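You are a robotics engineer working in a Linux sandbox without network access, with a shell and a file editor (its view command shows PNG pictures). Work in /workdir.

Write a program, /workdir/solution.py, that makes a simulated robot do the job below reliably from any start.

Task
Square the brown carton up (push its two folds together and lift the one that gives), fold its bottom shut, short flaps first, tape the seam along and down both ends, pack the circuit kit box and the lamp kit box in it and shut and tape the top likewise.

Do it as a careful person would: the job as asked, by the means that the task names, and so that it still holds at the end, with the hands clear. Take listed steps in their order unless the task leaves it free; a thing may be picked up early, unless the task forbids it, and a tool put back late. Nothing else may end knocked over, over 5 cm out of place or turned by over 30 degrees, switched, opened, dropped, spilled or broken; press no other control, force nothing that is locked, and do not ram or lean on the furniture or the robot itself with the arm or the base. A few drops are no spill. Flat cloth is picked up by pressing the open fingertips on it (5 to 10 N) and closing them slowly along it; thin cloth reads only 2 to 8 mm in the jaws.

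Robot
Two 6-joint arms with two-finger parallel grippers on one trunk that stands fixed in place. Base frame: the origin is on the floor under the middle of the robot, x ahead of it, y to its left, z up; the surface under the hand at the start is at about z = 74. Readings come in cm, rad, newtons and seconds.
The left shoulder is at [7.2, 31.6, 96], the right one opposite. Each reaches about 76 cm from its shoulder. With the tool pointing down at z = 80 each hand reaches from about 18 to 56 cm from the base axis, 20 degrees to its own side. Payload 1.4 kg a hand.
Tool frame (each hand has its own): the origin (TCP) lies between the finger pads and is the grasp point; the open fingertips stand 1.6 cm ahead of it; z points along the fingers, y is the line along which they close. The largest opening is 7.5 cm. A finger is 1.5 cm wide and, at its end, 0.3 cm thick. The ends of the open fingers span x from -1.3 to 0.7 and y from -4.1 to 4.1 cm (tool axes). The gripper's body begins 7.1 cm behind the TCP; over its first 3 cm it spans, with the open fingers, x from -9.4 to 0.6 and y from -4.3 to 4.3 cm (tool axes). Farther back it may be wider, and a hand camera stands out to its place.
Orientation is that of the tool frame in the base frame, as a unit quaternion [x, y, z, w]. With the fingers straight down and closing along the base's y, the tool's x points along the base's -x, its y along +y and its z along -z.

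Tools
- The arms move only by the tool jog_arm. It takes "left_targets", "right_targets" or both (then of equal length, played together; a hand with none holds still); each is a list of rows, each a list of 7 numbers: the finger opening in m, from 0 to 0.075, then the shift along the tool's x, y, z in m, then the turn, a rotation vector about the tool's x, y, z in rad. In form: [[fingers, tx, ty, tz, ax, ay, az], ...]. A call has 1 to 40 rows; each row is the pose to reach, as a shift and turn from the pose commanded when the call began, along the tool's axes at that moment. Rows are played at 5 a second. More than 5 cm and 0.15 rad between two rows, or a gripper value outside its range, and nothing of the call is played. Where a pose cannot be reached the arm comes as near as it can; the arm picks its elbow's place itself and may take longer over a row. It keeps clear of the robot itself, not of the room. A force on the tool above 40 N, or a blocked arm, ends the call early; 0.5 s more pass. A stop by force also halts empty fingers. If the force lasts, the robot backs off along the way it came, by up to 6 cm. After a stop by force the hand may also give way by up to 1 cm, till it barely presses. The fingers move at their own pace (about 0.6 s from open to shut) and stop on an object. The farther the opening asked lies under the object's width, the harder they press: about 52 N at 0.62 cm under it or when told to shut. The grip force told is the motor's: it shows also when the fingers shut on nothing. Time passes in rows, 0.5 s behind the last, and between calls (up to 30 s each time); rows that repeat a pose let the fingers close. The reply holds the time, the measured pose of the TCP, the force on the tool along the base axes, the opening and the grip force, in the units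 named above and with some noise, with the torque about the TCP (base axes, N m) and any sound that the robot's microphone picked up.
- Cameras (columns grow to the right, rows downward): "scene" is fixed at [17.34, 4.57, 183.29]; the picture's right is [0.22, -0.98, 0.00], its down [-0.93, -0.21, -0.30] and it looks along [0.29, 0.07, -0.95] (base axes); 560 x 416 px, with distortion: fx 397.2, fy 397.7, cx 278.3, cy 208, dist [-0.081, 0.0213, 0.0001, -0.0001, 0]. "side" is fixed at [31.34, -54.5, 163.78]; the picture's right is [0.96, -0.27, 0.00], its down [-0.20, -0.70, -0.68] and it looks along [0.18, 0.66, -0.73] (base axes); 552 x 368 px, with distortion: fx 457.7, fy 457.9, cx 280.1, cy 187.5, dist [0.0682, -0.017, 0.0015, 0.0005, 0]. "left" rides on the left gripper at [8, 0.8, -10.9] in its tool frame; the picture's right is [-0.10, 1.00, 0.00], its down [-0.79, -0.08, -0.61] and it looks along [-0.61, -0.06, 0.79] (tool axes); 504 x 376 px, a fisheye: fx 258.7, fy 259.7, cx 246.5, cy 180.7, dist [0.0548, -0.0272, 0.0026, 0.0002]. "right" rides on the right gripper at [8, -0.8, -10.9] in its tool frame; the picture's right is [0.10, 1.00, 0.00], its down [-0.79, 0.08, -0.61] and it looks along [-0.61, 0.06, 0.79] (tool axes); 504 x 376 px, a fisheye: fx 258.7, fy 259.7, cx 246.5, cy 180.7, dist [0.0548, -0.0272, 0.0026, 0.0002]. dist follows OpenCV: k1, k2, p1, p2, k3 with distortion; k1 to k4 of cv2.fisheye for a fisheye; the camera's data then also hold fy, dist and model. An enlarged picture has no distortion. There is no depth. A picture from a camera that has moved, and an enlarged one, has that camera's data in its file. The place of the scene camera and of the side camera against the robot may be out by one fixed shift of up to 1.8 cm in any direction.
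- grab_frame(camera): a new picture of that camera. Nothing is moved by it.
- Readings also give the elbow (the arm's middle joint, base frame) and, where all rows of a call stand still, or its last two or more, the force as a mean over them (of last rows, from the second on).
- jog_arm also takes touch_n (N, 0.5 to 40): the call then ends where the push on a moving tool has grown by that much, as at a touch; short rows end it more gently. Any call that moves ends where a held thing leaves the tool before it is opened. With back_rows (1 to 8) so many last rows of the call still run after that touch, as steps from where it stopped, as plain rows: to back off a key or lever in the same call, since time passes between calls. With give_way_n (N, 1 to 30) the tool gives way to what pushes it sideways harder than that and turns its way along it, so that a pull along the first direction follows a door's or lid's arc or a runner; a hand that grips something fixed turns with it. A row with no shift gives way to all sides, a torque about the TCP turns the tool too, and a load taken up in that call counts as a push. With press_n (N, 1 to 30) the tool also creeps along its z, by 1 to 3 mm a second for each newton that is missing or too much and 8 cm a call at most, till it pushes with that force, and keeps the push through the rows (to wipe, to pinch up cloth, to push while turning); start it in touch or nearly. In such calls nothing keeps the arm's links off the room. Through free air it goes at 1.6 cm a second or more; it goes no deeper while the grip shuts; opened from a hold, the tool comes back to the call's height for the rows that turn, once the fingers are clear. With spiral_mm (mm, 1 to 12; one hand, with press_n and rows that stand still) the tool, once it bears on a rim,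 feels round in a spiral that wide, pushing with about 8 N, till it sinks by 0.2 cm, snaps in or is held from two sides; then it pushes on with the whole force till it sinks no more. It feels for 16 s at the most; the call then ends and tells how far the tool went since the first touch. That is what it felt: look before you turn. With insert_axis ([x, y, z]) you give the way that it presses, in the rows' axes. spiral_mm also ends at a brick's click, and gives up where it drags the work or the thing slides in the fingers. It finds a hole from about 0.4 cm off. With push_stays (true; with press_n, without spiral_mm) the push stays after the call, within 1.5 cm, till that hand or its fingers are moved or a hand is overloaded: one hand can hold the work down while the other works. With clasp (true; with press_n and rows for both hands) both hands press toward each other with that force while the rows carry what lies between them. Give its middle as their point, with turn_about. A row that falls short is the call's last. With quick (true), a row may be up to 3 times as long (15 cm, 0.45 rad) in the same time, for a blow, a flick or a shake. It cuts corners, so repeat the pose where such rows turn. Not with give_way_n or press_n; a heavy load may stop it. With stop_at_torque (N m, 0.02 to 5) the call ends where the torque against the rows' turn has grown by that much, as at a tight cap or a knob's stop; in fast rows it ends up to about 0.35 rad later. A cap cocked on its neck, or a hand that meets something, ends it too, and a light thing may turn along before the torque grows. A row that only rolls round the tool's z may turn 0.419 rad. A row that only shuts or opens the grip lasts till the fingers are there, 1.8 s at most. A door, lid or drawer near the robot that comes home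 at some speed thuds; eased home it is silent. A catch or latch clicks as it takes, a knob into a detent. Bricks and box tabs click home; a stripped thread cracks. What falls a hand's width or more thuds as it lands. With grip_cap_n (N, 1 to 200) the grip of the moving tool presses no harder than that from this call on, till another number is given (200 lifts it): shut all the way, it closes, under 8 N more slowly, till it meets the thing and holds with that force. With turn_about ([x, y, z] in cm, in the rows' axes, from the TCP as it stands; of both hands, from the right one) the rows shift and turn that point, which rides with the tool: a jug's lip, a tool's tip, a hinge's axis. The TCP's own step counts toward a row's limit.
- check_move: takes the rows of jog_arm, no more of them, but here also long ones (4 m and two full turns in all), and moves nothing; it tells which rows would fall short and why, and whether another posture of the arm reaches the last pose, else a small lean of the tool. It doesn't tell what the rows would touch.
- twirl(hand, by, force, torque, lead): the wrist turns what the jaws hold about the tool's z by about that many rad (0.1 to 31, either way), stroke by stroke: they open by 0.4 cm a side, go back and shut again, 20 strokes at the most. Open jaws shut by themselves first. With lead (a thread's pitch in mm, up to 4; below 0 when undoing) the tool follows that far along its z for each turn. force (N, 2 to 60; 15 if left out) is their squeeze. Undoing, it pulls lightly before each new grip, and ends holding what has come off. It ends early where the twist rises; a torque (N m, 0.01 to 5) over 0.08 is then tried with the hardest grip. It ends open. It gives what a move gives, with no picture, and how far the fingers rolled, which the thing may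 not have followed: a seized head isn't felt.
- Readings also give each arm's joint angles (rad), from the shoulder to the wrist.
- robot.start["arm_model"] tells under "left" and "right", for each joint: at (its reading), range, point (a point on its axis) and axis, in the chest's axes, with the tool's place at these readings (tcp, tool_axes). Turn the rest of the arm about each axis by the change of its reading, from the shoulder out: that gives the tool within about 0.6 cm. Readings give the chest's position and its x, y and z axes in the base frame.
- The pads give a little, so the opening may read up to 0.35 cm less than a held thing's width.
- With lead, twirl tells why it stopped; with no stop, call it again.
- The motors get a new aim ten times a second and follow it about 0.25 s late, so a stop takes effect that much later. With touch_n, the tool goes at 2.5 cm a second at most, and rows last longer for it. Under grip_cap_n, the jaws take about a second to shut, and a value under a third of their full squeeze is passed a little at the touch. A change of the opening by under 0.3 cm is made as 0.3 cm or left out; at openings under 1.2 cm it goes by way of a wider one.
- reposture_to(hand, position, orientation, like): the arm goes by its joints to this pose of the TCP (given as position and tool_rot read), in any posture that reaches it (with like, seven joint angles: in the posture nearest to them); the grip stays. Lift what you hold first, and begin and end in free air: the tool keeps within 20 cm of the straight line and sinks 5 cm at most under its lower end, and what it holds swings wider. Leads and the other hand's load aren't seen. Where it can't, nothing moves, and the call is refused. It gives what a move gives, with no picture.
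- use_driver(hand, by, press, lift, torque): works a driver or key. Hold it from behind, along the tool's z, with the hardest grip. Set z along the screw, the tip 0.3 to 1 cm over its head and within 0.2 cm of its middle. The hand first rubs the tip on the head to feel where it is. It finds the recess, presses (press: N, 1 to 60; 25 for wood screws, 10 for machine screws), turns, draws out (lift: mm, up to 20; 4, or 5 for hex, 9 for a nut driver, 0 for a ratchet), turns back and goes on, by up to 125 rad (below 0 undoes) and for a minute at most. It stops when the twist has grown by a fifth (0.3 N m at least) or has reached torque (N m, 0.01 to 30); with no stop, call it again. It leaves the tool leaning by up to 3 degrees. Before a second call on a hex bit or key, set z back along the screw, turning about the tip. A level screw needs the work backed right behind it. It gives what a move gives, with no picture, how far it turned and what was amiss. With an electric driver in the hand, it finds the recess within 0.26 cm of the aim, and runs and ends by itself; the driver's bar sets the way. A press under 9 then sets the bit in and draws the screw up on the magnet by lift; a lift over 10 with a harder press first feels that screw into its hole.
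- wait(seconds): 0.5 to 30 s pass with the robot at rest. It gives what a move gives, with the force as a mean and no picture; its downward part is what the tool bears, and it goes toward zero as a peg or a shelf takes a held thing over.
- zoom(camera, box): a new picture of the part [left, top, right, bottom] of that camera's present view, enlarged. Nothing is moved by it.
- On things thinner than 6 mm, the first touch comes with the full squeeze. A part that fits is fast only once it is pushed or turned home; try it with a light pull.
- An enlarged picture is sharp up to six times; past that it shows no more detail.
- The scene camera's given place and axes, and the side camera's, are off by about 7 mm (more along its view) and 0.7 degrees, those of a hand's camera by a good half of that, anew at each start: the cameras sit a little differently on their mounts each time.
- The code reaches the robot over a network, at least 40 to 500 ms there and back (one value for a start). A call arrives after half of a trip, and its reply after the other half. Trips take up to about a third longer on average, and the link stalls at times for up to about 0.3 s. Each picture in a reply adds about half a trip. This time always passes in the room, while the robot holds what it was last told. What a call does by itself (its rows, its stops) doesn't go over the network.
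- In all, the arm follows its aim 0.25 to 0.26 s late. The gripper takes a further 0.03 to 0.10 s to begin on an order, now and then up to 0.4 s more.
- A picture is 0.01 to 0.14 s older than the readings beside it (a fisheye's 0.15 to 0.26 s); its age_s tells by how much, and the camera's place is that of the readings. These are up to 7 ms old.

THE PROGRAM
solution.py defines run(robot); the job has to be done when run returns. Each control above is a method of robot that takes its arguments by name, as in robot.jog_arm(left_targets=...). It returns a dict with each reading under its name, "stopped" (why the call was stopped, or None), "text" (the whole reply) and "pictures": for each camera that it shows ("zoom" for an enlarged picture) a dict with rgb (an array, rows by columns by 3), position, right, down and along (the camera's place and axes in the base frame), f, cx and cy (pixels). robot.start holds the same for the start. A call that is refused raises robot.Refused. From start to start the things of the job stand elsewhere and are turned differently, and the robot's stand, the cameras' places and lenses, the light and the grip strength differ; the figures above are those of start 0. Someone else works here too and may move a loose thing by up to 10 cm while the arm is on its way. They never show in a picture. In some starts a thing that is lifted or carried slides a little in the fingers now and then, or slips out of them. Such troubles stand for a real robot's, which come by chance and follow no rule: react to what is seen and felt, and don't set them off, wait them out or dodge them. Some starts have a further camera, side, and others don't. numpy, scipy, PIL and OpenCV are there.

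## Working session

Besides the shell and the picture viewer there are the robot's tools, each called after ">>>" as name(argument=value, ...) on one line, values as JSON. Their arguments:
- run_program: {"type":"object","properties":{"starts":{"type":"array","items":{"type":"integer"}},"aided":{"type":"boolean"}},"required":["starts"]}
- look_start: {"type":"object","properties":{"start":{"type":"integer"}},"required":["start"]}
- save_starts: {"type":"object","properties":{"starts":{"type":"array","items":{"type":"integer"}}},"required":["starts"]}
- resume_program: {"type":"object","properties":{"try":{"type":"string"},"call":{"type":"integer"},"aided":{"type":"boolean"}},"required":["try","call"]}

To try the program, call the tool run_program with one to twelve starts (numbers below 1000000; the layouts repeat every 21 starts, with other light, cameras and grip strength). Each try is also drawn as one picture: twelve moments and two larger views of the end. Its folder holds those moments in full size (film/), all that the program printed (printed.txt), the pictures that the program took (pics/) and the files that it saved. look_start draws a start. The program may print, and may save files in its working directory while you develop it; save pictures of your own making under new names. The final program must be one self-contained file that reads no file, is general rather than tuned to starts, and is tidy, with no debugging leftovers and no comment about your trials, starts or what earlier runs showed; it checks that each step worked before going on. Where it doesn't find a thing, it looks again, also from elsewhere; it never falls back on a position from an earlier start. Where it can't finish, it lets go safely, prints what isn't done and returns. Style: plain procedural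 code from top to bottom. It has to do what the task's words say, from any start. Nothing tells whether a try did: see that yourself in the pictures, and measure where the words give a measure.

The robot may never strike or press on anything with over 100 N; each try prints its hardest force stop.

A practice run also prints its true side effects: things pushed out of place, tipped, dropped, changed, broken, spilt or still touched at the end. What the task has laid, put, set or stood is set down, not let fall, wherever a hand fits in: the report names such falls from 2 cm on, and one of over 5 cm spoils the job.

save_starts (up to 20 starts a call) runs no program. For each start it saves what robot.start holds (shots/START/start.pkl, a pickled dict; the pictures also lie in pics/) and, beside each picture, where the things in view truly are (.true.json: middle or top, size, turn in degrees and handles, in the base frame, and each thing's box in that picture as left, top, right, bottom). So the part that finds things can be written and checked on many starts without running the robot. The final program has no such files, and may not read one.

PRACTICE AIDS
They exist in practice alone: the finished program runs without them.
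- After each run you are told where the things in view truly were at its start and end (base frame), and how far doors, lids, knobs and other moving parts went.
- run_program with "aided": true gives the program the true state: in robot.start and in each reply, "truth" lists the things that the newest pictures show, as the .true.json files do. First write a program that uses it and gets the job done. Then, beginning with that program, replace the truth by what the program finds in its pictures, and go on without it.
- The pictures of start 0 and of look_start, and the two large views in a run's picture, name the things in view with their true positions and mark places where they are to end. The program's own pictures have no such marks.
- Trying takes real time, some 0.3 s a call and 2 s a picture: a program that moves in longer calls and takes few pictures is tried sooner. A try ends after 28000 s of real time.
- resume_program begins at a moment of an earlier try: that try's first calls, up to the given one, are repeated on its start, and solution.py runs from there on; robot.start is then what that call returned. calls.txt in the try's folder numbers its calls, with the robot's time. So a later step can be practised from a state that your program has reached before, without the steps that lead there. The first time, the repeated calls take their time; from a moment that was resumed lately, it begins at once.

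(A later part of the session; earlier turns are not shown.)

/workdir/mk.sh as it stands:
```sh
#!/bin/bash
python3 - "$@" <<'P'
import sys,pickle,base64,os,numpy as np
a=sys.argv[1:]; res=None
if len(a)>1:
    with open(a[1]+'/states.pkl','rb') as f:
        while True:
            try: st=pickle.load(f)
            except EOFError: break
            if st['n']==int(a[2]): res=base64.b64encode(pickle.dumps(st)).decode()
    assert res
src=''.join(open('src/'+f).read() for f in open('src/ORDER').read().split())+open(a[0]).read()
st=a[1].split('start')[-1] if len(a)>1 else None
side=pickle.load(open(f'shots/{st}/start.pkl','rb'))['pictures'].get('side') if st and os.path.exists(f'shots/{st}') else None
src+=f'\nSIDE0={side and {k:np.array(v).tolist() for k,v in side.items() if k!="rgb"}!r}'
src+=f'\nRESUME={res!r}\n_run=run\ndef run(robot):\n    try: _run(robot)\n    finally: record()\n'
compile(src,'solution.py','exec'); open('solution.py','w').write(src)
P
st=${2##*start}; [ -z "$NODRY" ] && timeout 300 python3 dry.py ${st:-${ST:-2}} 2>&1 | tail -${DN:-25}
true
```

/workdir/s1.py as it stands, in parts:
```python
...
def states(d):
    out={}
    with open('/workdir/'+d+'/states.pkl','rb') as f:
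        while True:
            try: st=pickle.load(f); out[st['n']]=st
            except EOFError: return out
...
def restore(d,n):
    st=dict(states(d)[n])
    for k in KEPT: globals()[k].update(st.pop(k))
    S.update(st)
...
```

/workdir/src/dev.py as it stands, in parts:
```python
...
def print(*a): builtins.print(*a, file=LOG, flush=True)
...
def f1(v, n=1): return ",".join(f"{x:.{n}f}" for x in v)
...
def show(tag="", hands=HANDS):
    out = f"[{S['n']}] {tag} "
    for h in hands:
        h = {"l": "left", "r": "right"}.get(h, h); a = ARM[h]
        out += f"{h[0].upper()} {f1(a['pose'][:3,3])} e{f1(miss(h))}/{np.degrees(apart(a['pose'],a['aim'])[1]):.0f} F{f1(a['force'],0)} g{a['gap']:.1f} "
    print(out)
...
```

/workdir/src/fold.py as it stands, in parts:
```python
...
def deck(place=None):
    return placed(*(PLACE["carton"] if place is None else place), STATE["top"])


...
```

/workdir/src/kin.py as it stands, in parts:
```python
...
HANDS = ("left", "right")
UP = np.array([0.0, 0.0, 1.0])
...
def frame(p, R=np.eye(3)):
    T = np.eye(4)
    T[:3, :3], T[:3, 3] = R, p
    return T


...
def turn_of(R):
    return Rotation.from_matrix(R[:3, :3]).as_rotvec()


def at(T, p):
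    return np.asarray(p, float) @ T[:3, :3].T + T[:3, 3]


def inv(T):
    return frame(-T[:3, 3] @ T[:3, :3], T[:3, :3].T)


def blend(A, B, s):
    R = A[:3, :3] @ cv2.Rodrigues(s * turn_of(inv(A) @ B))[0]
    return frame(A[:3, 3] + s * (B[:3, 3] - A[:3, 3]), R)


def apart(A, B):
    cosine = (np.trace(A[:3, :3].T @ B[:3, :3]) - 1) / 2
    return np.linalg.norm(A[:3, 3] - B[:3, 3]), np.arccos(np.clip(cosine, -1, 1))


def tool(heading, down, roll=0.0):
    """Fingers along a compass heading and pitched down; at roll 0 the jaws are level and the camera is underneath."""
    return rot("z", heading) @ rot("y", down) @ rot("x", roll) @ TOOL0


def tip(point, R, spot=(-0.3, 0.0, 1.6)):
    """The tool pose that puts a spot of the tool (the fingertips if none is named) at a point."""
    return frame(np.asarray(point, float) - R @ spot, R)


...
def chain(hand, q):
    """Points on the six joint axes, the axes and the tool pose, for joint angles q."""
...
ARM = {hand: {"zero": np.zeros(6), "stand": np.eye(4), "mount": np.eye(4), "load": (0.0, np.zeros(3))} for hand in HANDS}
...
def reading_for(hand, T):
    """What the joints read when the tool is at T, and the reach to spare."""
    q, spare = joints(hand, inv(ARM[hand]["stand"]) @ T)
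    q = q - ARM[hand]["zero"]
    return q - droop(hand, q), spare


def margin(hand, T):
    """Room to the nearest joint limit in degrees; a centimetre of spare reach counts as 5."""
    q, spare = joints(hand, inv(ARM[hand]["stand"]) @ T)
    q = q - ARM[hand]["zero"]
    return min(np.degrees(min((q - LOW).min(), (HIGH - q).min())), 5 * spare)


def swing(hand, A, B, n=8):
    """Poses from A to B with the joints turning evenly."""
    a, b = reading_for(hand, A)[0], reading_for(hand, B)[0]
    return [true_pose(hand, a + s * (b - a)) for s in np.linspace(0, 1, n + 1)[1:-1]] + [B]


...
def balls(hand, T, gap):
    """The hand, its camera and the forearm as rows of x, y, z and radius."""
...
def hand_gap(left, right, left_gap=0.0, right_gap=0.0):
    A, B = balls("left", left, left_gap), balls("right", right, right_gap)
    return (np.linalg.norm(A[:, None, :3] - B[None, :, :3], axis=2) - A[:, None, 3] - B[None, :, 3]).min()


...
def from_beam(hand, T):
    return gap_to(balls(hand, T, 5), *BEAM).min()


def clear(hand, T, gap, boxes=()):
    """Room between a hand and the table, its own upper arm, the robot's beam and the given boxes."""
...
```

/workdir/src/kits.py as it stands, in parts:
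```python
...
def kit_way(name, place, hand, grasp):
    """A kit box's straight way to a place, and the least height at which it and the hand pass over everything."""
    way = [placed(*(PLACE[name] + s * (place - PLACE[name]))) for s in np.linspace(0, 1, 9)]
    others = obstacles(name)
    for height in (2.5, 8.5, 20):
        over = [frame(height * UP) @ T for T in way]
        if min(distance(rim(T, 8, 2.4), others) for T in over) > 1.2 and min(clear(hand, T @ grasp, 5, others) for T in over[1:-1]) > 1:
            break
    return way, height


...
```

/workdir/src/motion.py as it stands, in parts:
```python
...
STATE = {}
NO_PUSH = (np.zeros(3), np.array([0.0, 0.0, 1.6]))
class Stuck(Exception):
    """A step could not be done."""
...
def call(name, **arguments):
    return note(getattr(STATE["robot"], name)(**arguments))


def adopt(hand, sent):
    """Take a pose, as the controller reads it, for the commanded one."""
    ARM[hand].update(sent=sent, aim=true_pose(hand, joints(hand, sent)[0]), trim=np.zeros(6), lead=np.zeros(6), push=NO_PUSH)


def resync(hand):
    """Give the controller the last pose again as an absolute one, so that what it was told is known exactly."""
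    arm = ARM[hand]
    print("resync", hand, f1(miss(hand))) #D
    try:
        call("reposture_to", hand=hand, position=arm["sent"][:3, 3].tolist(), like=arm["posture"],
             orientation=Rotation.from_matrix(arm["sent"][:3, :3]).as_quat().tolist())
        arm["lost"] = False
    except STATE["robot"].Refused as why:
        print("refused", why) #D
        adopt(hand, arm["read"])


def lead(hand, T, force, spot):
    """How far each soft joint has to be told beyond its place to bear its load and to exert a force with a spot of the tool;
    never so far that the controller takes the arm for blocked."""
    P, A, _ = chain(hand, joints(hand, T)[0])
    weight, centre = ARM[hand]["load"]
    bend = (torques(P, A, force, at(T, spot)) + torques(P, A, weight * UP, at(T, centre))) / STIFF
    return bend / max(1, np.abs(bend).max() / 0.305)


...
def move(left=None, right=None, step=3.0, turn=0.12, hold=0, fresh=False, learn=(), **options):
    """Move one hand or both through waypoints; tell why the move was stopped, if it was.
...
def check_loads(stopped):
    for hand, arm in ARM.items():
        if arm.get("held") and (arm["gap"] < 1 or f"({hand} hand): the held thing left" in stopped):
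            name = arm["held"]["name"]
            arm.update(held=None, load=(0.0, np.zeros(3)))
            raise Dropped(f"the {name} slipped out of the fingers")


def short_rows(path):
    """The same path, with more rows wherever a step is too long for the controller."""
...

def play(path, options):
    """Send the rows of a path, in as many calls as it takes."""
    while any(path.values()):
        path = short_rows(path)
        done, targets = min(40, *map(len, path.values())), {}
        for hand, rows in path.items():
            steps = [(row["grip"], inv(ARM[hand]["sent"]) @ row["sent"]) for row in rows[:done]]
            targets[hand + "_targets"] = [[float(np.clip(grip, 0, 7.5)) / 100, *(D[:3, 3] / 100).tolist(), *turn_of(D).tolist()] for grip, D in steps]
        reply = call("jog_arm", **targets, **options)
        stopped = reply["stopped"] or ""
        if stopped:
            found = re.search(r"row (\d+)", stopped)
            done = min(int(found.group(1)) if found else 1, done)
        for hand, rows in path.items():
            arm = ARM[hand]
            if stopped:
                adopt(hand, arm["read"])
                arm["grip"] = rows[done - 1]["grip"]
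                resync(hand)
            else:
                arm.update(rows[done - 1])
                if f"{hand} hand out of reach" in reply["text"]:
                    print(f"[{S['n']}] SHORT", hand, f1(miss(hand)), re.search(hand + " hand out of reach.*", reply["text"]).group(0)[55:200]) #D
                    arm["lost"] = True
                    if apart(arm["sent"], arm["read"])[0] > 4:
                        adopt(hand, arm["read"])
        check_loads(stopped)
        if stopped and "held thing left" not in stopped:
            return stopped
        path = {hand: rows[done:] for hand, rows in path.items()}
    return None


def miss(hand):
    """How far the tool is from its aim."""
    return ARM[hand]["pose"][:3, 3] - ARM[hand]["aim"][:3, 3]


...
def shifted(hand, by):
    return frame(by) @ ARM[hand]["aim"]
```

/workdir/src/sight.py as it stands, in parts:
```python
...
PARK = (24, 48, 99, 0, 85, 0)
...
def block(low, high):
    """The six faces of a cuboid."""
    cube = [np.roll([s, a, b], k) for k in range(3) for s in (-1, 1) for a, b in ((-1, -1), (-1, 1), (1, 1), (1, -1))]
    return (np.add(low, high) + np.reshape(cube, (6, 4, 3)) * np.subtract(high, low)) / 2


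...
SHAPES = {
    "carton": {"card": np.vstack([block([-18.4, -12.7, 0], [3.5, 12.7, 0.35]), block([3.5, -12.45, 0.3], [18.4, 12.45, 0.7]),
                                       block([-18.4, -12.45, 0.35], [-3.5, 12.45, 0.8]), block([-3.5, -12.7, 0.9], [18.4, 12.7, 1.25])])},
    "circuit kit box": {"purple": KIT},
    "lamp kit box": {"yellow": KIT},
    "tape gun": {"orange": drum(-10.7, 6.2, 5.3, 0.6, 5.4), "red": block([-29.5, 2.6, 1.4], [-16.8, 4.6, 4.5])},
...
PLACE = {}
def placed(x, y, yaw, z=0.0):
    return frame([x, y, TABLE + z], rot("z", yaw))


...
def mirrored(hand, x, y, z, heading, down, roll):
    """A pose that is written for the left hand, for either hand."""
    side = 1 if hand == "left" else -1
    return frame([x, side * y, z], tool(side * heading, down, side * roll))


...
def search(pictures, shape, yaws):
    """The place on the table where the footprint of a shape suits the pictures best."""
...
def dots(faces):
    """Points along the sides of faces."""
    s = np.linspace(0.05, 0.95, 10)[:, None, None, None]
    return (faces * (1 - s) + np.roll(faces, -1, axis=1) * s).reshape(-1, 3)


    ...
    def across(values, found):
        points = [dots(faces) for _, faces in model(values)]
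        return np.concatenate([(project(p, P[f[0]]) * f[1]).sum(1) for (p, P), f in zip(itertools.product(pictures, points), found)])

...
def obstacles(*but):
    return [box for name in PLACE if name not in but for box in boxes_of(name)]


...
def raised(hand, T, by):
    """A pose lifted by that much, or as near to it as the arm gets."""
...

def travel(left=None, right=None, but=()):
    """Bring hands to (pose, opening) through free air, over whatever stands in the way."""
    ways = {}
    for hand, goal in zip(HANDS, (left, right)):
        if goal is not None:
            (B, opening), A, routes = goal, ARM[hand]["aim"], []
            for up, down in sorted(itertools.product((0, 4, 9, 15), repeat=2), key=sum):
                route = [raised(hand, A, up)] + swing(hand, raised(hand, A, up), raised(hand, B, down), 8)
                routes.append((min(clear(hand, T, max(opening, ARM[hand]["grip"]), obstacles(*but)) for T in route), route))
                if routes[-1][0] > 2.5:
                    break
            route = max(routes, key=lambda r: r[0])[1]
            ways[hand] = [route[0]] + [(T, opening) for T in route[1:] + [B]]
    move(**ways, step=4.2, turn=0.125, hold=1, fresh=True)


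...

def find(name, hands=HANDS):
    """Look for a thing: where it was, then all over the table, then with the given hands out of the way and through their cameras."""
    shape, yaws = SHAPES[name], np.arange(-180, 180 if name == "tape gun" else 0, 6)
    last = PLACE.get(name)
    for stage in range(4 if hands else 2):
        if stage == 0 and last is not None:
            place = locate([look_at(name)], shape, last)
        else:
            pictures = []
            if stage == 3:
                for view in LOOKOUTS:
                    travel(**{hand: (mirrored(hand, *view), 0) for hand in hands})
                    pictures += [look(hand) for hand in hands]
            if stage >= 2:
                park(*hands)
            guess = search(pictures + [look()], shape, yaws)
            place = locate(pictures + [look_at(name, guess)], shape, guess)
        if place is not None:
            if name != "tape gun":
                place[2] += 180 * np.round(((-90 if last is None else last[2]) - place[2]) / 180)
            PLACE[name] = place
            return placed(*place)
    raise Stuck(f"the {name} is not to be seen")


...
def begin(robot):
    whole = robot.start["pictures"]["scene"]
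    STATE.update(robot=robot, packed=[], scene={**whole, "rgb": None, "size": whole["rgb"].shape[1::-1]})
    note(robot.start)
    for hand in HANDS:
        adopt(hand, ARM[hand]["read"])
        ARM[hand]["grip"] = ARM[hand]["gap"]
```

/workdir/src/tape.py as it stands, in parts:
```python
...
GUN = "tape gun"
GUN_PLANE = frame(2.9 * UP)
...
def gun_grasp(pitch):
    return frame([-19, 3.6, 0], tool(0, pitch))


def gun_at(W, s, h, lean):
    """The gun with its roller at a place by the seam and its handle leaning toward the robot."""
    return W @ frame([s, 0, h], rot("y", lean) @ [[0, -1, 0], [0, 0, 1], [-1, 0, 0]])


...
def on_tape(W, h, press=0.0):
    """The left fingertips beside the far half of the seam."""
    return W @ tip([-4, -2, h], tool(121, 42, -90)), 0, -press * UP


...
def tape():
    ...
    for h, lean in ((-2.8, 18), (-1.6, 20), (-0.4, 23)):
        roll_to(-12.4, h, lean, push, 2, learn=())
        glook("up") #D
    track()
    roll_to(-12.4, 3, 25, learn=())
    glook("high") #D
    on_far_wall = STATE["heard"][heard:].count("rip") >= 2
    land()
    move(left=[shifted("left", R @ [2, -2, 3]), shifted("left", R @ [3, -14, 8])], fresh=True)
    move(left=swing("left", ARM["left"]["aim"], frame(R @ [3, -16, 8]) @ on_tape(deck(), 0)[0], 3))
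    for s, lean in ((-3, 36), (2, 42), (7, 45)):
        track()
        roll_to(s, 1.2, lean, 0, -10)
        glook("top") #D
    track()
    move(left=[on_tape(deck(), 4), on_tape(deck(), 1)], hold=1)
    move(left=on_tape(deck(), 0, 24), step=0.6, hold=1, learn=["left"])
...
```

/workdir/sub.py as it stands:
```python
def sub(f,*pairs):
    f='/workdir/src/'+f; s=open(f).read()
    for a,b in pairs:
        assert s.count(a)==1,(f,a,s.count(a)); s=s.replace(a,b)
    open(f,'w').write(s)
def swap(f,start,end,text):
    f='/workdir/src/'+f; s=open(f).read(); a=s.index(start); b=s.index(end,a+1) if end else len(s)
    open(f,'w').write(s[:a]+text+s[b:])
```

```bash
cd /workdir && cat > /tmp/a.py <<'E'
exec(open('/workdir/s1.py').read())
st=states('runs/098_start32')
for n in [411,412,413,426,427,428,429,437,438,439,440,441,442,443,460,461,462,463,464,465,466,467,468,469,470,471,472,473,474,475]:
    o=''
    for h in HANDS if n>450 else ['left']:
        a=st[n]['ARM'][h]
        o+=f" {h[0]} aim {f1(a['aim'][:3,3])} sent {f1(a['sent'][:3,3])} read {f1(a['read'][:3,3])} d{np.degrees(apart(a['sent'],a['read'])[1]):.0f} F{f1(a['force'],0)}"
    print(n,o)
E
python3 /tmp/a.py; sed -n '/^\[459\]/,/^gun pitch/p' runs/098_start32/log.txt | cut -c1-170 | head -30
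```

```text
411  l aim 36.5,-9.4,86.3 sent 34.8,-9.5,84.1 read 36.3,-10.1,86.1 d6 F-0,1,10
412  l aim 36.2,-9.4,84.9 sent 35.9,-9.8,85.4 read 35.9,-9.8,85.4 d0 F-1,0,23
413  l aim 36.2,-9.4,84.9 sent 35.9,-9.8,85.4 read 36.0,-9.9,85.5 d0 F0,-2,23
426  l aim 36.2,-9.4,84.9 sent 35.9,-9.8,85.4 read 36.0,-9.8,85.4 d0 F0,2,24
427  l aim 36.2,-9.4,85.0 sent 35.9,-9.9,85.5 read 35.9,-9.9,85.5 d0 F0,0,22
428  l aim 35.7,9.6,93.8 sent 35.4,9.5,94.5 read 35.6,10.7,91.4 d16 F4,-2,0
429  l aim 35.7,9.6,93.8 sent 35.4,9.5,94.5 read 35.6,10.7,91.4 d16 F4,-2,0
437  l aim 35.7,9.6,93.8 sent 35.4,9.5,94.5 read 35.4,10.5,91.6 d15 F2,-1,-1
438  l aim 35.7,9.6,93.8 sent 35.4,9.5,94.5 read 35.4,10.5,91.6 d15 F2,-1,-1
439  l aim 35.7,9.6,93.8 sent 35.4,9.5,94.5 read 35.4,10.5,91.6 d15 F2,-1,-1
440  l aim 43.0,-4.9,86.8 sent 42.6,-5.1,87.7 read 41.2,-5.9,86.0 d10 F-5,10,22
441  l aim 43.0,-4.9,85.8 sent 40.1,0.5,81.7 read 36.5,2.1,77.8 d15 F0,-1,1
442  l aim 43.0,-4.9,85.8 sent 40.1,0.5,81.7 read 36.5,2.1,77.8 d15 F0,-1,1
443  l aim 43.0,-4.9,85.8 sent 40.1,0.5,81.7 read 36.5,2.1,77.8 d15 F0,-1,1
460  l aim 43.0,-4.9,85.8 sent 40.1,0.5,81.7 read 36.5,2.2,77.7 d15 F1,-0,-0 r aim 18.3,-13.2,95.7 sent 18.7,-13.4,96.9 read 16.0,-12.6,98.5 d8 F-1,3,-4
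461  l aim 43.0,-4.9,85.8 sent 40.1,0.5,81.7 read 36.5,2.2,77.7 d15 F-0,1,0 r aim 16.1,-13.1,97.0 sent 16.5,-12.8,97.6 read 16.5,-12.8,97.6 d0 F-1,2,4
462  l aim 43.0,-4.9,85.8 sent 40.1,0.5,81.7 read 36.5,2.2,77.7 d15 F-0,0,-0 r aim 21.2,-13.2,97.3 sent 23.9,-13.1,100.0 read 22.9,-12.9,99.0 d6 F-0,-2,-3
463  l aim 43.0,-4.9,85.8 sent 40.1,0.5,81.7 read 36.5,2.2,77.7 d15 F-0,0,-0 r aim 21.2,-13.2,97.3 sent 23.9,-13.1,100.0 read 22.9,-12.9,99.0 d6 F-0,-2,-3
464  l aim 43.0,-4.9,85.8 sent 40.1,0.5,81.7 read 36.5,2.2,77.7 d15 F-0,-0,0 r aim 18.4,-13.2,105.5 sent 19.0,-12.7,107.2 read 18.6,-12.6,106.6 d2 F-0,2,-8
465  l aim 43.0,-4.9,85.8 sent 40.1,0.5,81.7 read 36.5,2.2,77.7 d15 F-0,-0,0 r aim 24.4,-20.0,105.5 sent 25.1,-19.6,107.1 read 24.5,-19.1,106.7 d3 F0,-0,-1
466  l aim 39.2,8.6,93.8 sent 38.9,8.4,94.5 read 39.3,9.0,91.0 d14 F3,-1,-1 r aim 24.4,-20.0,105.5 sent 25.1,-19.6,107.1 read 24.5,-19.1,106.7 d3 F1,-1,-2
467  l aim 39.2,8.6,93.8 sent 38.9,8.4,94.5 read 39.0,9.0,90.9 d15 F3,-1,-1 r aim 44.2,-26.5,79.4 sent 45.8,-26.2,80.2 read 50.9,-24.1,85.5 d15 F-10,-4,26
468  l aim 39.2,8.6,93.8 sent 38.9,8.4,94.5 read 39.0,9.0,90.9 d15 F1,-1,0 r aim 51.2,-24.5,86.2 sent 51.7,-24.3,86.2 read 51.7,-24.3,86.2 d0 F-6,-3,13
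469  l aim 39.2,8.6,93.8 sent 38.9,8.4,94.5 read 39.0,9.0,90.9 d15 F2,-0,-0 r aim 51.2,-24.5,86.2 sent 51.7,-24.3,86.2 read 51.9,-24.3,86.4 d1 F-4,-2,2
470  l aim 39.2,8.6,93.8 sent 38.9,8.4,94.5 read 39.0,9.0,90.9 d15 F0,-1,0 r aim 51.5,-24.6,86.3 sent 52.0,-24.5,86.2 read 52.0,-24.5,86.2 d0 F6,-1,2
471  l aim 39.2,8.6,93.8 sent 38.9,8.4,94.5 read 39.0,9.0,90.9 d15 F0,0,-0 r aim 51.5,-24.6,86.3 sent 52.0,-24.5,86.2 read 52.0,-24.5,86.3 d0 F-0,-1,3
472  l aim 39.2,8.6,93.8 sent 38.9,8.4,94.5 read 39.0,9.0,90.9 d15 F-0,-1,0 r aim 51.5,-24.6,86.3 sent 51.9,-24.5,86.2 read 52.0,-24.5,86.3 d0 F0,-2,0
473  l aim 39.2,8.6,93.8 sent 38.9,8.4,94.5 read 39.0,9.0,90.9 d15 F-1,-1,-0 r aim 51.5,-24.6,86.3 sent 51.9,-24.5,86.2 read 51.9,-24.7,86.2 d1 F-0,-1,2
474  l aim 39.2,8.6,93.8 sent 38.9,8.4,94.5 read 39.0,9.0,90.9 d15 F1,0,0 r aim 51.5,-24.6,98.3 sent 52.1,-24.5,98.3 read 52.4,-24.7,98.4 d1 F-1,0,-2
475  l aim 24.0,48.0,99.0 sent 24.3,48.8,99.3 read 28.7,49.3,102.4 d14 F-2,-1,-2 r aim 24.0,-48.0,99.0 sent 24.5,-47.8,99.2 read 24.5,-47.9,99.0 d0 F-0,1,-2
[459] SHORT right -1.0,0.3,2.5 an: row 8 (row 8: the arm would meet the robot's body; short by 0.3 cm and 0.017 rad)
[459] down roller true 13.4,-0.2,-1.6 l50 read 13.5,0.3,-2.6 l50 F-5,2,5 dc-0.2,0.4 z79.2 y-2 
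!! [459] right margin -1.7 clear -2.2 [ 13. -88. 176.  34.  41. 102.]
[460] tilt roller true 14.5,-1.4,-1.7 l47 read 14.7,-1.1,-2.7 l46 F1,-3,-4 dc-0.2,0.4 z79.2 y-2 
!! [460] right margin 2.7 clear 0.2 [  9. -70. 172.  27.  45. 100.]
[461] SHORT right -3.6,0.1,0.4 an: row 4 (row 4: the arm would meet the robot's body; short by 0.8 cm and 0.052 rad)
[461] tilt roller true 15.1,-1.2,-3.3 l43 read 15.2,-0.6,-4.1 l43 F1,-2,4 dc-0.2,0.4 z79.2 y-2 
!! [461] right margin 5.1 clear -0.3 [ 11. -78. 169.  38.  45. 103.]
[462] heard snap
[462] tilt roller true 12.6,-0.5,-2.3 l42 read 8.9,0.2,-2.7 l43 F0,2,-3 dc-3.7,0.6 z79.2 y-3 snap
  handle -0.1,0.0,0.0,0.0,0.0,1.1 0.01
[468] STOP stopped in row 4 (right hand): the force on the tool passed its limit at 44 N (the readings are from after the stop); the commanded pose is now the me
resync right 0.0,0.0,0.0
[470] STOP stopped in row 18 (right hand): the force on the tool passed its limit at 41 N (the readings are from after the stop); the commanded pose is now the m
resync right 0.0,0.0,0.0
[473] ** tape gun moved 0.3,-1.6,-2.2 tilt 40
[474] ** tape gun moved -2.2,-3.9,-8.2 tilt 0
resync left 4.4,0.7,3.3
flaps 45.2,-13.9,-181.9,90.0,90.0 0.09,0.10,0.75,10.00,10.00 0.95
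[477]  c 45.3,-14.2,79.2 y-2 t90 wall - 89 b(lrfb) 90 - - 90 t(lrfb) 90 - - 90
  tape r 0.22,0.22,0.21,0.22,0.22,0.22,0.22,0.22,0.22,0.22,0.22 b 0.50,0.49,0.53,0.52,0.53,0.57,0.55,0.55,0.55,0.54,0.52
  tape r 0.00,0.00,-0.01,0.00,-0.00 b -0.00,-0.01,-0.00,-0.01,-0.00
  tape r -0.00,-0.00,-0.00,-0.00,-0.00 b -0.01,-0.01,-0.01,-0.01,-0.01
[484] strayed tape gun 351
  locate ['orange', 'red'] 4.81,1.46,1.59 0.15
[487] find tape gun took 3 calls 61.9,-34.2,-12.9 -> 65.9,-40.4,-23.8
[491] held L 40.8,-13.5,85.5 e0.1,-0.0,-0.8/0 F-3,3,10 g4.8 
flaps 45.1,-13.8,-182.1,90.0,90.0 0.09,0.10,0.85,10.00,10.00 0.91
[492]  c 45.3,-14.2,79.2 y-2 t90 wall 89 89 b(lrfb) 90 90 90 90 t(lrfb) 90 90 90 90
gun pitch 39 margin 2.2
```

```bash
cd /workdir && cat > solution.py <<'E'
import numpy as np
def run(robot):
    def go(tag, v, n):
        r = robot.jog_arm(right_targets=[[0.02, *(np.array(v) * (i + 1) / n / 100), 0, 0, 0] for i in range(n)] + [[0.02, *(np.array(v) / 100), 0, 0, 0]] * 2)
        t = r["text"]; i = t.find("out of reach")
        print(tag, np.round(r["right_position"], 1), np.round(r["right_tool_rot"], 2), r["stopped"], t[max(0, i - 20):i + 330].replace("\n", " ") if i >= 0 else "")
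    go("zero", [0, 0, 0], 1)
    go("far", [-45, 0, 0], 15)
    go("zero", [0, 0, 0], 1)
    go("back", [45, 0, 0], 15)
    print(robot.reposture_to(hand="right", position=[30, -38, 96.7], orientation=[0, 1, 0, 0])["right_position"])
    go("down", [0, 0, 12], 6)
    go("body", [16, 0, 0], 30)
    go("zero", [0, 0, 0], 1)
    go("back", [-16, 0, 0], 10)
    print(robot.reposture_to(hand="right", position=[30, -38, 84.7], orientation=[0, 1, 0, 0])["right_position"])
    go("body", [7, 0, 0], 20)
    go("back", [-7, 0, 0], 10)
E
```

```text
(no output)
```

>>> run_program(starts=[2], aided=true)

```text
start 2: the program ran to its end; ended at 30 s after 12 calls; force stops 0; side effects: none; picture: runs/099_start2/film.png
truly, at the start (base frame, cm): brown carton middle [48.0, 4.7, 74.2], turned -104.0 degrees; circuit kit box middle [49.1, 32.3, 77.2], turned 18.0 degrees; brown carton inside top [43.6, 5.8, 81.8], turned -104.0 degrees; lamp kit box middle [45.8, 46.6, 77.2], turned -130.0 degrees; red tape gun middle [54.0, -29.7, 76.9], turned 16.0 degrees; brown carton right bottom flap middle [35.2, -11.1, 74.4], turned to -0.0 degrees (shut 90.0, open 0.0); brown carton right wall middle [43.4, -13.2, 74.4], turned to 2.0 degrees (shut 90.0, open 0.0); brown carton back bottom flap middle [35.7, -7.6, 75.1], turned to 0.0 degrees (shut 90.0, open 0.0); brown carton back wall middle [44.3, -9.8, 75.1], turned to 178.0 degrees (shut 90.0, open 0.0); brown carton back top flap middle [52.9, -12.0, 75.1], turned to 0.0 degrees (shut 90.0, open 0.0); scrap tray middle [56.5, -63.0, 75.5], turned -90.0 degrees
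truly, at the end (base frame, cm): brown carton middle [48.0, 4.7, 74.2], turned -104.0 degrees; circuit kit box middle [49.1, 32.3, 77.2], turned 18.0 degrees; brown carton inside top [43.6, 5.8, 81.8], turned -104.0 degrees; lamp kit box middle [45.8, 46.6, 77.2], turned -130.0 degrees; red tape gun middle [54.0, -29.7, 76.9], turned 16.0 degrees; brown carton right bottom flap middle [35.2, -11.1, 74.4], turned to -0.0 degrees (shut 90.0, open 0.0); brown carton right wall middle [43.4, -13.2, 74.4], turned to 2.0 degrees (shut 90.0, open 0.0); brown carton back bottom flap middle [35.7, -7.6, 75.1], turned to 0.0 degrees (shut 90.0, open 0.0); brown carton right top flap middle [51.7, -15.3, 74.4], turned to -0.0 degrees (shut 90.0, open 0.0); brown carton back wall middle [44.3, -9.8, 75.1], turned to 178.0 degrees (shut 90.0, open 0.0); brown carton back top flap middle [52.9, -12.0, 75.1], turned to 0.0 degrees (shut 90.0, open 0.0); scrap tray middle [56.5, -63.0, 75.5], turned -90.0 degrees
truly, parts that move: brown carton right bottom flap turns from 90 (shut) to 0 (open) degrees: -0 at the start, -0 to -0 on the way, -0 at the end; brown carton right wall turns from 90 (shut) to 0 (open) degrees: 2 at the start, 2 to 2 on the way, 2 at the end; brown carton back bottom flap turns from 90 (shut) to 0 (open) degrees: 0 at the start, 0 to 0 on the way, 0 at the end; brown carton back wall turns from 90 (shut) to 0 (open) degrees: 178 at the start, 178 to 178 on the way, 178 at the end; brown carton back top flap turns from 90 (shut) to 0 (open) degrees: 0 at the start, 0 to 0 on the way, 0 at the end; brown carton right top flap turns from 90 (shut) to 0 (open) degrees: -0 at the start, -0 to -0 on the way, -0 at the end
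zero [ 30.6 -37.6  96.8] [ 0.  1. -0. -0.] None 
far [ 45.6 -37.9  96.6] [ 0.    1.   -0.    0.01] None  115.68] right hand out of reach, approached as far as the arm can: row 5 (row 5: joint 4 at its end (1 is at the shoulder); short by 0.5 cm and 0.0 rad) right joints allow a turn about the tool's z of: [2.269, -1.92] chest position: [-0.01, -0.01, 96.0] chest axes: [[1.0, 0.0, 0.0], [0.0, 1.0, 0.0], [0.0, 0.0, 1.0]]
zero [ 45.3 -37.9  96.6] [ 0.  1. -0.  0.] None 
back [  9.9 -37.5  96.8] [ 0.02  1.   -0.01  0.  ] None , 117.0] right hand out of reach, approached as far as the arm can: row 12 (row 12: the arm would meet the robot's body; short by 0.5 cm and 0.0 rad) right joints allow a turn about the tool's z of: [1.571, -0.524] chest position: [-0.01, -0.01, 96.0] chest axes: [[1.0, 0.0, 0.0], [0.0, 1.0, 0.0], [0.0, 0.0, 1.0]]
[29.79, -38.19, 96.7]
down [ 30.  -38.1  84.8] [-0.  1. -0. -0.] None 
body [ 17.2 -38.2  84.6] [ 0.  1. -0.  0.] None  121.69] right hand out of reach, approached as far as the arm can: row 25 (row 25: the arm would meet the robot's body; short by 0.4 cm and 0.0 rad) right joints allow a turn about the tool's z of: [0.0, 0.0] chest position: [-0.01, -0.01, 96.0] chest axes: [[1.0, 0.0, 0.0], [0.0, 1.0, 0.0], [0.0, 0.0, 1.0]]
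zero [ 17.2 -38.2  84.6] [ 0.  1. -0.  0.] None 
back [ 33.  -38.1  84.8] [-0.  1. -0.  0.] None 
[29.77, -37.89, 84.69]
body [ 23.1 -37.9  84.7] [ 0.  1. -0. -0.] None 
back [ 30.  -38.1  84.7] [-0.  1. -0.  0.] None
```

```bash
cd /workdir && cat > solution.py <<'E'
import numpy as np
def run(robot):
    def go(tag, way, left=None):
        rows = []; p = np.zeros(3)
        for v, n in way:
            rows += [[0.02, *((p + (np.array(v) - p) * (i + 1) / n) / 100), 0, 0, 0] for i in range(n)]; p = np.array(v, float)
        rows += rows[-1:] * 2
        k = {"left_targets": [[0.02, 0, 0, left * (i + 1) / len(rows) / 100, 0, 0, 0] for i in range(len(rows))]} if left else {}
        r = robot.jog_arm(right_targets=rows, **k)
        t = r["text"]; i = t.find("out of reach")
        print(tag, r["t"], np.round(r["right_position"], 1), np.round(r["left_position"], 1), r["stopped"], t[i + 47:t.find("right joints allow", i)].replace("\n", " ") if i >= 0 else "")
    def home(z):
        print(robot.reposture_to(hand="right", position=[30, -38, z], orientation=[0, 1, 0, 0])["right_position"])
    home(96.7)
    go("out and back", [([-30, 0, 0], 10), ([-5, 5, 0], 10)], -5)
    home(96.7)
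    go("out and aside", [([-20, 0, 0], 10), ([-20, 8, 0], 5)], 5)
    home(96.7); home(84.7)
    go("body and back", [([16, 0, 0], 20), ([5, 5, 0], 10)], -5)
    home(84.7)
    go("body and aside", [([14, 0, 0], 20), ([14, 5, 0], 10)], 5)
    home(84.7)
    go("body and up", [([15, 0, 0], 20), ([15, 0, -12], 10)])
E
```

```text
(no output)
```

>>> run_program(starts=[2], aided=true)

```text
start 2: the program ran to its end; ended at 24 s after 11 calls; force stops 0; side effects: none; picture: runs/100_start2/film.png
truly, at the start (base frame, cm): brown carton middle [48.0, 4.7, 74.2], turned -104.0 degrees; circuit kit box middle [49.1, 32.3, 77.2], turned 18.0 degrees; brown carton inside top [43.6, 5.8, 81.8], turned -104.0 degrees; lamp kit box middle [45.8, 46.6, 77.2], turned -130.0 degrees; red tape gun middle [54.0, -29.7, 76.9], turned 16.0 degrees; brown carton right bottom flap middle [35.2, -11.1, 74.4], turned to -0.0 degrees (shut 90.0, open 0.0); brown carton right wall middle [43.4, -13.2, 74.4], turned to 2.0 degrees (shut 90.0, open 0.0); brown carton back bottom flap middle [35.7, -7.6, 75.1], turned to 0.0 degrees (shut 90.0, open 0.0); brown carton back wall middle [44.3, -9.8, 75.1], turned to 178.0 degrees (shut 90.0, open 0.0); brown carton back top flap middle [52.9, -12.0, 75.1], turned to 0.0 degrees (shut 90.0, open 0.0); scrap tray middle [56.5, -63.0, 75.5], turned -90.0 degrees
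truly, at the end (base frame, cm): brown carton middle [48.0, 4.7, 74.2], turned -104.0 degrees; circuit kit box middle [49.1, 32.3, 77.2], turned 18.0 degrees; brown carton inside top [43.6, 5.8, 81.8], turned -104.0 degrees; lamp kit box middle [45.8, 46.6, 77.2], turned -130.0 degrees; brown carton right bottom flap middle [35.2, -11.1, 74.4], turned to -0.0 degrees (shut 90.0, open 0.0); brown carton back bottom flap middle [35.7, -7.6, 75.1], turned to 0.0 degrees (shut 90.0, open 0.0); brown carton right wall middle [43.4, -13.2, 74.4], turned to 2.0 degrees (shut 90.0, open 0.0); brown carton back wall middle [44.3, -9.8, 75.1], turned to 178.0 degrees (shut 90.0, open 0.0); red tape gun middle [54.0, -29.7, 76.9], turned 16.0 degrees
truly, parts that move: brown carton right bottom flap turns from 90 (shut) to 0 (open) degrees: -0 at the start, -0 to -0 on the way, -0 at the end; brown carton right wall turns from 90 (shut) to 0 (open) degrees: 2 at the start, 2 to 2 on the way, 2 at the end; brown carton back bottom flap turns from 90 (shut) to 0 (open) degrees: 0 at the start, 0 to 0 on the way, 0 at the end; brown carton back wall turns from 90 (shut) to 0 (open) degrees: 178 at the start, 178 to 178 on the way, 178 at the end; brown carton back top flap turns from 90 (shut) to 0 (open) degrees: 0 at the start, 0 to 0 on the way, 0 at the end
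[29.85, -38.05, 96.68]
out and back 2.7 [ 45.7 -38.2  96.6] [18.7 53.2 98.1] None  row 6 (row 6: joint 4 at its end (1 is at the shoulder); short by 2.7 cm and 0.0 rad) left joints allow a turn about the tool's z of: [1.047, -3.142] 
[29.59, -37.94, 96.74]
out and aside 6.4 [ 45.7 -38.2  96.7] [18.5 53.1 96.1] None  row 8 (row 8: joint 4 at its end (1 is at the shoulder); short by 0.5 cm and 0.0 rad) left joints allow a turn about the tool's z of: [1.047, -3.142] 
[29.6, -37.93, 96.81]
[29.04, -37.8, 85.09]
body and back 13.0 [ 17.3 -38.1  84.7] [18.7 53.3 98.5] None  row 17 (row 17: the arm would meet the robot's body; short by 0.7 cm and 0.0 rad) left joints allow a turn about the tool's z of: [1.047, -3.142] 
[30.04, -38.22, 84.69]
body and aside 18.7 [ 17.3 -38.2  84.6] [18.6 53.1 95.8] None  row 19 (row 19: the arm would meet the robot's body; short by 0.5 cm and 0.0 rad) left joints allow a turn about the tool's z of: [1.047, -3.142] 
[29.96, -38.15, 84.72]
body and up 24.1 [ 17.3 -38.2  84.6] [18.6 53.1 95.7] None  row 18 (row 18: the arm would meet the robot's body; short by 0.7 cm and 0.0 rad)
```

```bash
cd /workdir && cat > /tmp/a.py <<'E'
exec(open('/workdir/s1.py').read())
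restore('runs/098_start32',426)
gunpts=np.vstack([dots(f) for f in SHAPES[GUN].values()]+[dots(block([-17,-2,0.5],[1.5,4.5,5.3]))])
for top,place,pitch in ((10.7,(40.8,-8.4,-164),51),(10.7,(40,-5,-160),51),(10.7,(44,-9,-168),63),(10.7,(47,-18,-180),60),(17.8,(40,-11,-176),63),(17.8,(39,-5,-168),60),(17.8,(47,-18,-188),57)):
    S['top']=top; PLACE['carton']=np.array(place,float); W=deck(); R=W[:3,:3]; S['grasp']=gun_grasp(pitch)
    A=across(W,0.2,4.8)[0]; G=gun_at(W,-8.7,0.8,28); Rt=G@S['grasp']; gp=at(G@inv(GUN_PLANE),gunpts)
    end=frame(R @ [3, -16, 8]) @ on_tape(W, 0)[0]
    o=[]
    for legs in (([2,-2,3],[3,-14,8]),([1,-2,3],[0,-14,8]),([0.5,-2,3.5],[-1,-13,8]),([1,-3,4],[-2,-12,9])):
        way=[A]+[frame(R@l)@A for l in legs]; way+=swing('left',way[-1],end,3)
        Ts=[blend(a,b,s) for a,b in zip(way,way[1:]) for s in (0.25,0.5,0.75,1)]
        g=min((np.linalg.norm(balls('left',T,4.8)[:,None,:3]-gp,axis=2).min(1)-balls('left',T,4.8)[:,3]).min() for T in Ts)
        o.append(f"beam {min(from_beam('left',T) for T in Ts):.1f} m {min(margin('left',T) for T in Ts):.0f} hands {min(hand_gap(T,Rt,4.8,2.2) for T in Ts):.1f} gun {g:.1f}")
    sent=chain('left',reading_for('left',A)[0]+lead('left',A,-33*UP,NO_PUSH[1]))[2]
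    print(top,place,f"at rest {from_beam('left',A):.1f} sent {from_beam('left',sent):.1f} |",' | '.join(o))
E
python3 /tmp/a.py; grep -hE "^\[[0-9]+\]  L " runs/098_start*/log.txt | cut -c1-80
```

```text
10.7 (40.8, -8.4, -164) at rest 4.0 sent -0.3 | beam 0.4 m 32 hands 7.8 gun 3.8 | beam 1.8 m 32 hands 7.4 gun 3.6 | beam 2.7 m 32 hands 6.8 gun 3.4 | beam 2.2 m 32 hands 7.2 gun 3.6
10.7 (40, -5, -160) at rest 3.3 sent -1.2 | beam -0.4 m 25 hands 7.8 gun 3.8 | beam 0.8 m 25 hands 7.4 gun 3.6 | beam 1.6 m 25 hands 6.8 gun 3.4 | beam 1.3 m 25 hands 7.2 gun 3.6
10.7 (44, -9, -168) at rest 7.2 sent 2.9 | beam 3.3 m 43 hands 7.7 gun 3.8 | beam 5.3 m 43 hands 7.5 gun 3.6 | beam 6.1 m 43 hands 6.9 gun 3.4 | beam 5.6 m 43 hands 7.3 gun 3.6
10.7 (47, -18, -180) at rest 10.8 sent 6.9 | beam 8.5 m 34 hands 7.7 gun 3.8 | beam 9.8 m 34 hands 7.5 gun 3.6 | beam 10.3 m 33 hands 6.8 gun 3.4 | beam 9.8 m 35 hands 7.3 gun 3.6
17.8 (40, -11, -176) at rest 4.5 sent 0.8 | beam 4.5 m 46 hands 7.7 gun 3.8 | beam 4.7 m 47 hands 7.5 gun 3.6 | beam 4.9 m 47 hands 6.9 gun 3.4 | beam 4.9 m 47 hands 7.3 gun 3.6
17.8 (39, -5, -168) at rest 3.5 sent 0.7 | beam 3.6 m 42 hands 7.7 gun 3.8 | beam 3.8 m 42 hands 7.5 gun 3.6 | beam 3.9 m 43 hands 6.8 gun 3.4 | beam 3.9 m 43 hands 7.3 gun 3.6
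17.8 (47, -18, -188) at rest 12.0 sent 8.0 | beam 11.6 m 34 hands 7.7 gun 3.8 | beam 12.1 m 33 hands 7.5 gun 3.6 | beam 12.2 m 32 hands 6.8 gun 3.4 | beam 12.2 m 33 hands 7.2 gun 3.6
[225]  L 39.2,-10.1,91.7 e-0.3,0.2,-1.7/2 F0,-0,23 g4.8 
[255]  L 46.5,-7.6,91.6 e-0.4,0.2,-1.2/2 F-6,4,22 g0.0 
[449]  L 38.8,-14.1,84.7 e-0.1,0.2,-1.6/1 F0,-1,25 g4.8 
[479]  L 45.9,-10.3,84.4 e-0.3,0.6,-1.3/3 F-5,5,22 g0.0 
[153]  L 38.0,-9.7,91.9 e-0.1,0.6,-1.5/2 F2,-1,25 g4.8 
[183]  L 45.3,-7.5,91.8 e-0.4,0.2,-1.1/2 F-2,2,20 g0.0 
[363]  L 36.1,-9.2,85.0 e-0.3,0.2,-1.3/2 F0,1,24 g4.8 
[393]  L 41.9,-3.4,84.2 e-0.7,0.9,-1.5/3 F-5,4,21 g0.0 
[171]  L 36.7,-6.9,92.1 e-0.4,0.4,-1.3/2 F0,-1,24 g4.8 
[203]  L 43.4,-3.5,91.8 e-0.4,0.1,-1.0/2 F-4,3,19 g0.0 
[389]  L 36.2,-9.1,85.1 e-0.3,0.2,-1.2/1 F1,-1,25 g4.8 
[421]  L 42.1,-3.6,84.5 e-0.6,0.5,-1.2/2 F-4,4,20 g0.0 
[181]  L 34.0,-9.6,92.0 e-0.4,0.1,-1.5/2 F1,-0,23 g4.9 
[213]  L 40.0,-6.0,91.6 e-0.6,0.3,-1.3/2 F-3,4,20 g0.0 
[413]  L 36.2,-9.4,85.0 e0.1,-0.0,0.1/0 F0,-2,23 g4.8 
[443]  L 36.8,2.5,77.2 e-6.2,7.3,-8.6/27 F0,-1,1 g0.0 
[506]  L 40.5,-13.1,84.4 e-0.2,0.4,-2.0/1 F-1,1,22 g4.8 
[536]  L 47.5,-10.5,84.5 e-0.8,0.6,-1.2/4 F-5,6,24 g0.0 
[167]  L 39.9,-18.0,91.3 e-0.2,0.3,-2.1/1 F0,-1,23 g4.8 
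[197]  L 47.3,-16.6,91.7 e-0.6,0.3,-1.1/3 F-6,5,22 g0.0 
[414]  L 40.6,-13.2,84.4 e-0.1,-0.0,-1.9/1 F0,2,23 g4.8 
[443]  L 46.9,-9.1,84.2 e-0.8,0.5,-1.6/3 F-3,5,22 g0.0 
[167]  L 41.8,-17.5,91.8 e-0.3,0.1,-1.6/1 F1,-1,22 g4.8 
[197]  L 49.3,-16.4,91.8 e-0.3,0.2,-1.1/2 F-6,4,20 g0.0 
[421]  L 41.6,-19.1,84.2 e-0.2,0.2,-2.1/1 F-1,2,23 g4.8 
[451]  L 48.4,-16.0,84.2 e-0.8,0.7,-1.5/2 F-4,5,23 g0.0 
```

```bash
cd /workdir && cat dry.py | head -70
```

```text
import runpy,numpy as np,pickle,json,glob,os,sys,builtins
d='/tmp/dry'+sys.argv[1]; os.makedirs(d,exist_ok=True); os.chdir(d); open('log.txt','w').close(); open('states.pkl','w').close()
os.environ["DRY"]=sys.argv[1]; g={}; exec(open('/workdir/solution.py').read(),g)
st=sys.argv[1]
start=pickle.load(open(f'/workdir/shots/{st}/start.pkl','rb'))
start['truth']=[t for f in glob.glob(f'/workdir/shots/{st}/pics/*.true.json') for t in json.load(open(f))['things']]
class Fake:
    class Refused(Exception): pass
    def __getattr__(s,n):
        def f(**k):
            out={}
            for h,a in g['ARM'].items():
                T=a['sent']; grip=k[h+'_targets'][-1][0]*100 if h+'_targets' in k else a['grip']
                if h+'_targets' in k:
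                    rows=np.array([[0]*7]+k[h+'_targets']); Ds=[g['twist'](np.r_[r[1:4]*100,r[4:]]) for r in rows]; T=T@Ds[-1]
                    for A,B in zip(Ds,Ds[1:]):
                        d,an=g['apart'](A,B)
                        if d>5 or an>.15: builtins.print('!! row too long',g['S']['n'],h,round(d,1),round(an,2))
                out.update({h+'_position':T[:3,3],h+'_tool_rot':g['Rotation'].from_matrix(T[:3,:3]).as_quat(),h+'_finger_gap':grip if grip>.1 or not g['S'].get('width') else g['S']['width']})
            return {**out,**{k:v for k,v in start.items() if 'joint' in k or 'force' in k},'stopped':None,'text':'','pictures':{**start['pictures'],'zoom':start['pictures']['scene']}}
        return f
r=Fake(); r.start=start
g['print']=lambda *a: builtins.print(*a) if str(a[0]).startswith(('!!','Stopped')) or 'margin' in map(str,a) else None
g['run'](r); builtins.print('dry ok, calls to',g['S']['n'])
```

```bash
cd /workdir && cat > /tmp/e.py <<'E'
exec(open('/workdir/sub.py').read())
swap('motion.py','def resync(hand):','def lead(hand','''def resync(hand):
    """Give the controller the last pose again as an absolute one, so that what it was told is known exactly."""
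    arm = ARM[hand]
    print("resync", hand, f1(miss(hand))) #D
    with contextlib.suppress(STATE["robot"].Refused):
        call("reposture_to", hand=hand, position=arm["sent"][:3, 3].tolist(), like=arm["posture"],
             orientation=Rotation.from_matrix(arm["sent"][:3, :3]).as_quat().tolist())
        return #D
    print("!! resync refused") #D


''')
swap('motion.py','def play(path, options):','def miss(hand)','''def play(path, options):
    """Send the rows of a path, in as many calls as it takes. A hand that cannot reach a row stays at the one before."""
    goals = {hand: rows[-1]["aim"] for hand, rows in path.items()}
    while any(path.values()):
        path = short_rows(path)
        done, targets = min(40, *map(len, path.values())), {}
        for hand, rows in path.items():
            steps = [(row["grip"], inv(ARM[hand]["sent"]) @ row["sent"]) for row in rows[:done]]
            targets[hand + "_targets"] = [[float(np.clip(grip, 0, 7.5)) / 100, *(D[:3, 3] / 100).tolist(), *turn_of(D).tolist()] for grip, D in steps]
        reply = call("jog_arm", **targets, **options)
        stopped = reply["stopped"] or ""
        short = dict(re.findall(r"(left|right) hand out of reach.*?row (\\d+)", reply["text"]))
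        done = min([done, *map(int, re.findall(r"row (\\d+)", stopped)[:1] or short.values())])
        for hand in short: print(f"[{S['n']}] SHORT", hand, done, "of", len(path[hand]), re.search(hand + " hand out of reach.*", reply["text"]).group(0)[55:200]) #D
        for hand, rows in path.items():
            arm = ARM[hand]
            if stopped:
                adopt(hand, arm["read"])
            elif hand in short:
                arm.update(rows[done - 2] if done > 1 else {})
                rows[done:] = [{**{key: arm[key] for key in row}, "grip": row["grip"]} for row in rows[done:]]
            else:
                arm.update(rows[done - 1])
            arm["grip"] = rows[done - 1]["grip"]
            if stopped or short:
                resync(hand)
        check_loads(stopped)
        if stopped and "held thing left" not in stopped:
            return stopped
        path = {hand: rows[done:] for hand, rows in path.items()}
    return "out of reach" if any(np.dot(apart(ARM[hand]["aim"], goal), [1, 6]) > 1.5 for hand, goal in goals.items()) else None


''')
swap('sight.py','def travel(left=None','def find(name','''def free_way(hand, B, opening):
    """Waypoints from where a hand is to a pose, over whatever stands in the way."""
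    A, routes = ARM[hand]["aim"], []
    for up, down in sorted(itertools.product((0, 4, 9, 15), repeat=2), key=sum):
        route = [raised(hand, A, up)] + swing(hand, raised(hand, A, up), raised(hand, B, down), 8)
        routes.append((min(clear(hand, T, max(opening, ARM[hand]["grip"]), obstacles()) for T in route), route))
        if routes[-1][0] > 2.5:
            break
    route = max(routes, key=lambda r: r[0])[1]
    return [route[0]] + [(T, opening) for T in route[1:] + [B]]


def travel(**goals):
    """Bring hands to (pose, opening) through free air; if they are held up on the way, go on from higher up."""
    for _ in range(3):
        move(**{hand: free_way(hand, *goal) for hand, goal in goals.items()}, step=4.2, turn=0.125, hold=1, fresh=True)
        behind = [hand for hand, (B, _) in goals.items() if apart(ARM[hand]["aim"], B)[0] > 4]
        if not behind:
            return
        move(**{hand: raised(hand, ARM[hand]["aim"], 6) for hand in behind}, step=1)
    raise Stuck("a hand's way is blocked")


def park(*hands):
    travel(**{hand: (mirrored(hand, *PARK), 0) for hand in hands})
    for hand in hands:
        if np.linalg.norm(miss(hand)) > 2.5:
            resync(hand)


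''')
sub('kits.py',('''    way = [placed(*(PLACE[name] + s * (place - PLACE[name]))) for s in np.linspace(0, 1, 9)]
''','''    way = [blend(placed(*PLACE[name]), placed(*place), s) for s in np.linspace(0, 1, 9)]
'''))
sub('tape.py',('''shifted("left", R @ [2, -2, 3]), shifted("left", R @ [3, -14, 8])]''','''shifted("left", R @ [0.5, -2, 3.5]), shifted("left", R @ [-1, -13, 8])]'''))
E
python3 /tmp/e.py; grep -n "but=\|lost" src/*.py; cat > e101.py <<'E'
def run(robot):
    begin(robot)
    park(*HANDS)
    PLACE.clear()
    T = lambda h: tip([34, 20, 74 + h], tool(-20, 45))
    travel(left=(T(6), 0)); move(left=T(0.5), step=0.5, hold=1)
    move(left=(T(0), 0, -30 * UP), step=0.5, hold=2); show("pressed", "l")
    resync("left"); show("resynced", "l"); print(call("wait", seconds=1)["t"]); show("later", "l")
    move(left=T(6), step=1, hold=1); show("up", "l")
    print(move(left=frame([60, 0, 0]) @ T(8), right=shifted("right", 8 * UP), hold=1)); show("far")
    print(move(left=T(8), right=shifted("right", -8 * UP), hold=1)); show("back")
    print(move(left=(frame([-15, 0, 0]) @ T(8), 5), right=shifted("right", 8 * UP), hold=1)); show("body")
    print(move(left=T(8), right=shifted("right", -8 * UP), hold=1)); show("back")
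    park(*HANDS); show("parked")
E
NODRY=1 ./mk.sh e101.py
```

```text
src/kits.py:71:    """Take a hand that has lost its load up and away, without closing it on anything."""
```

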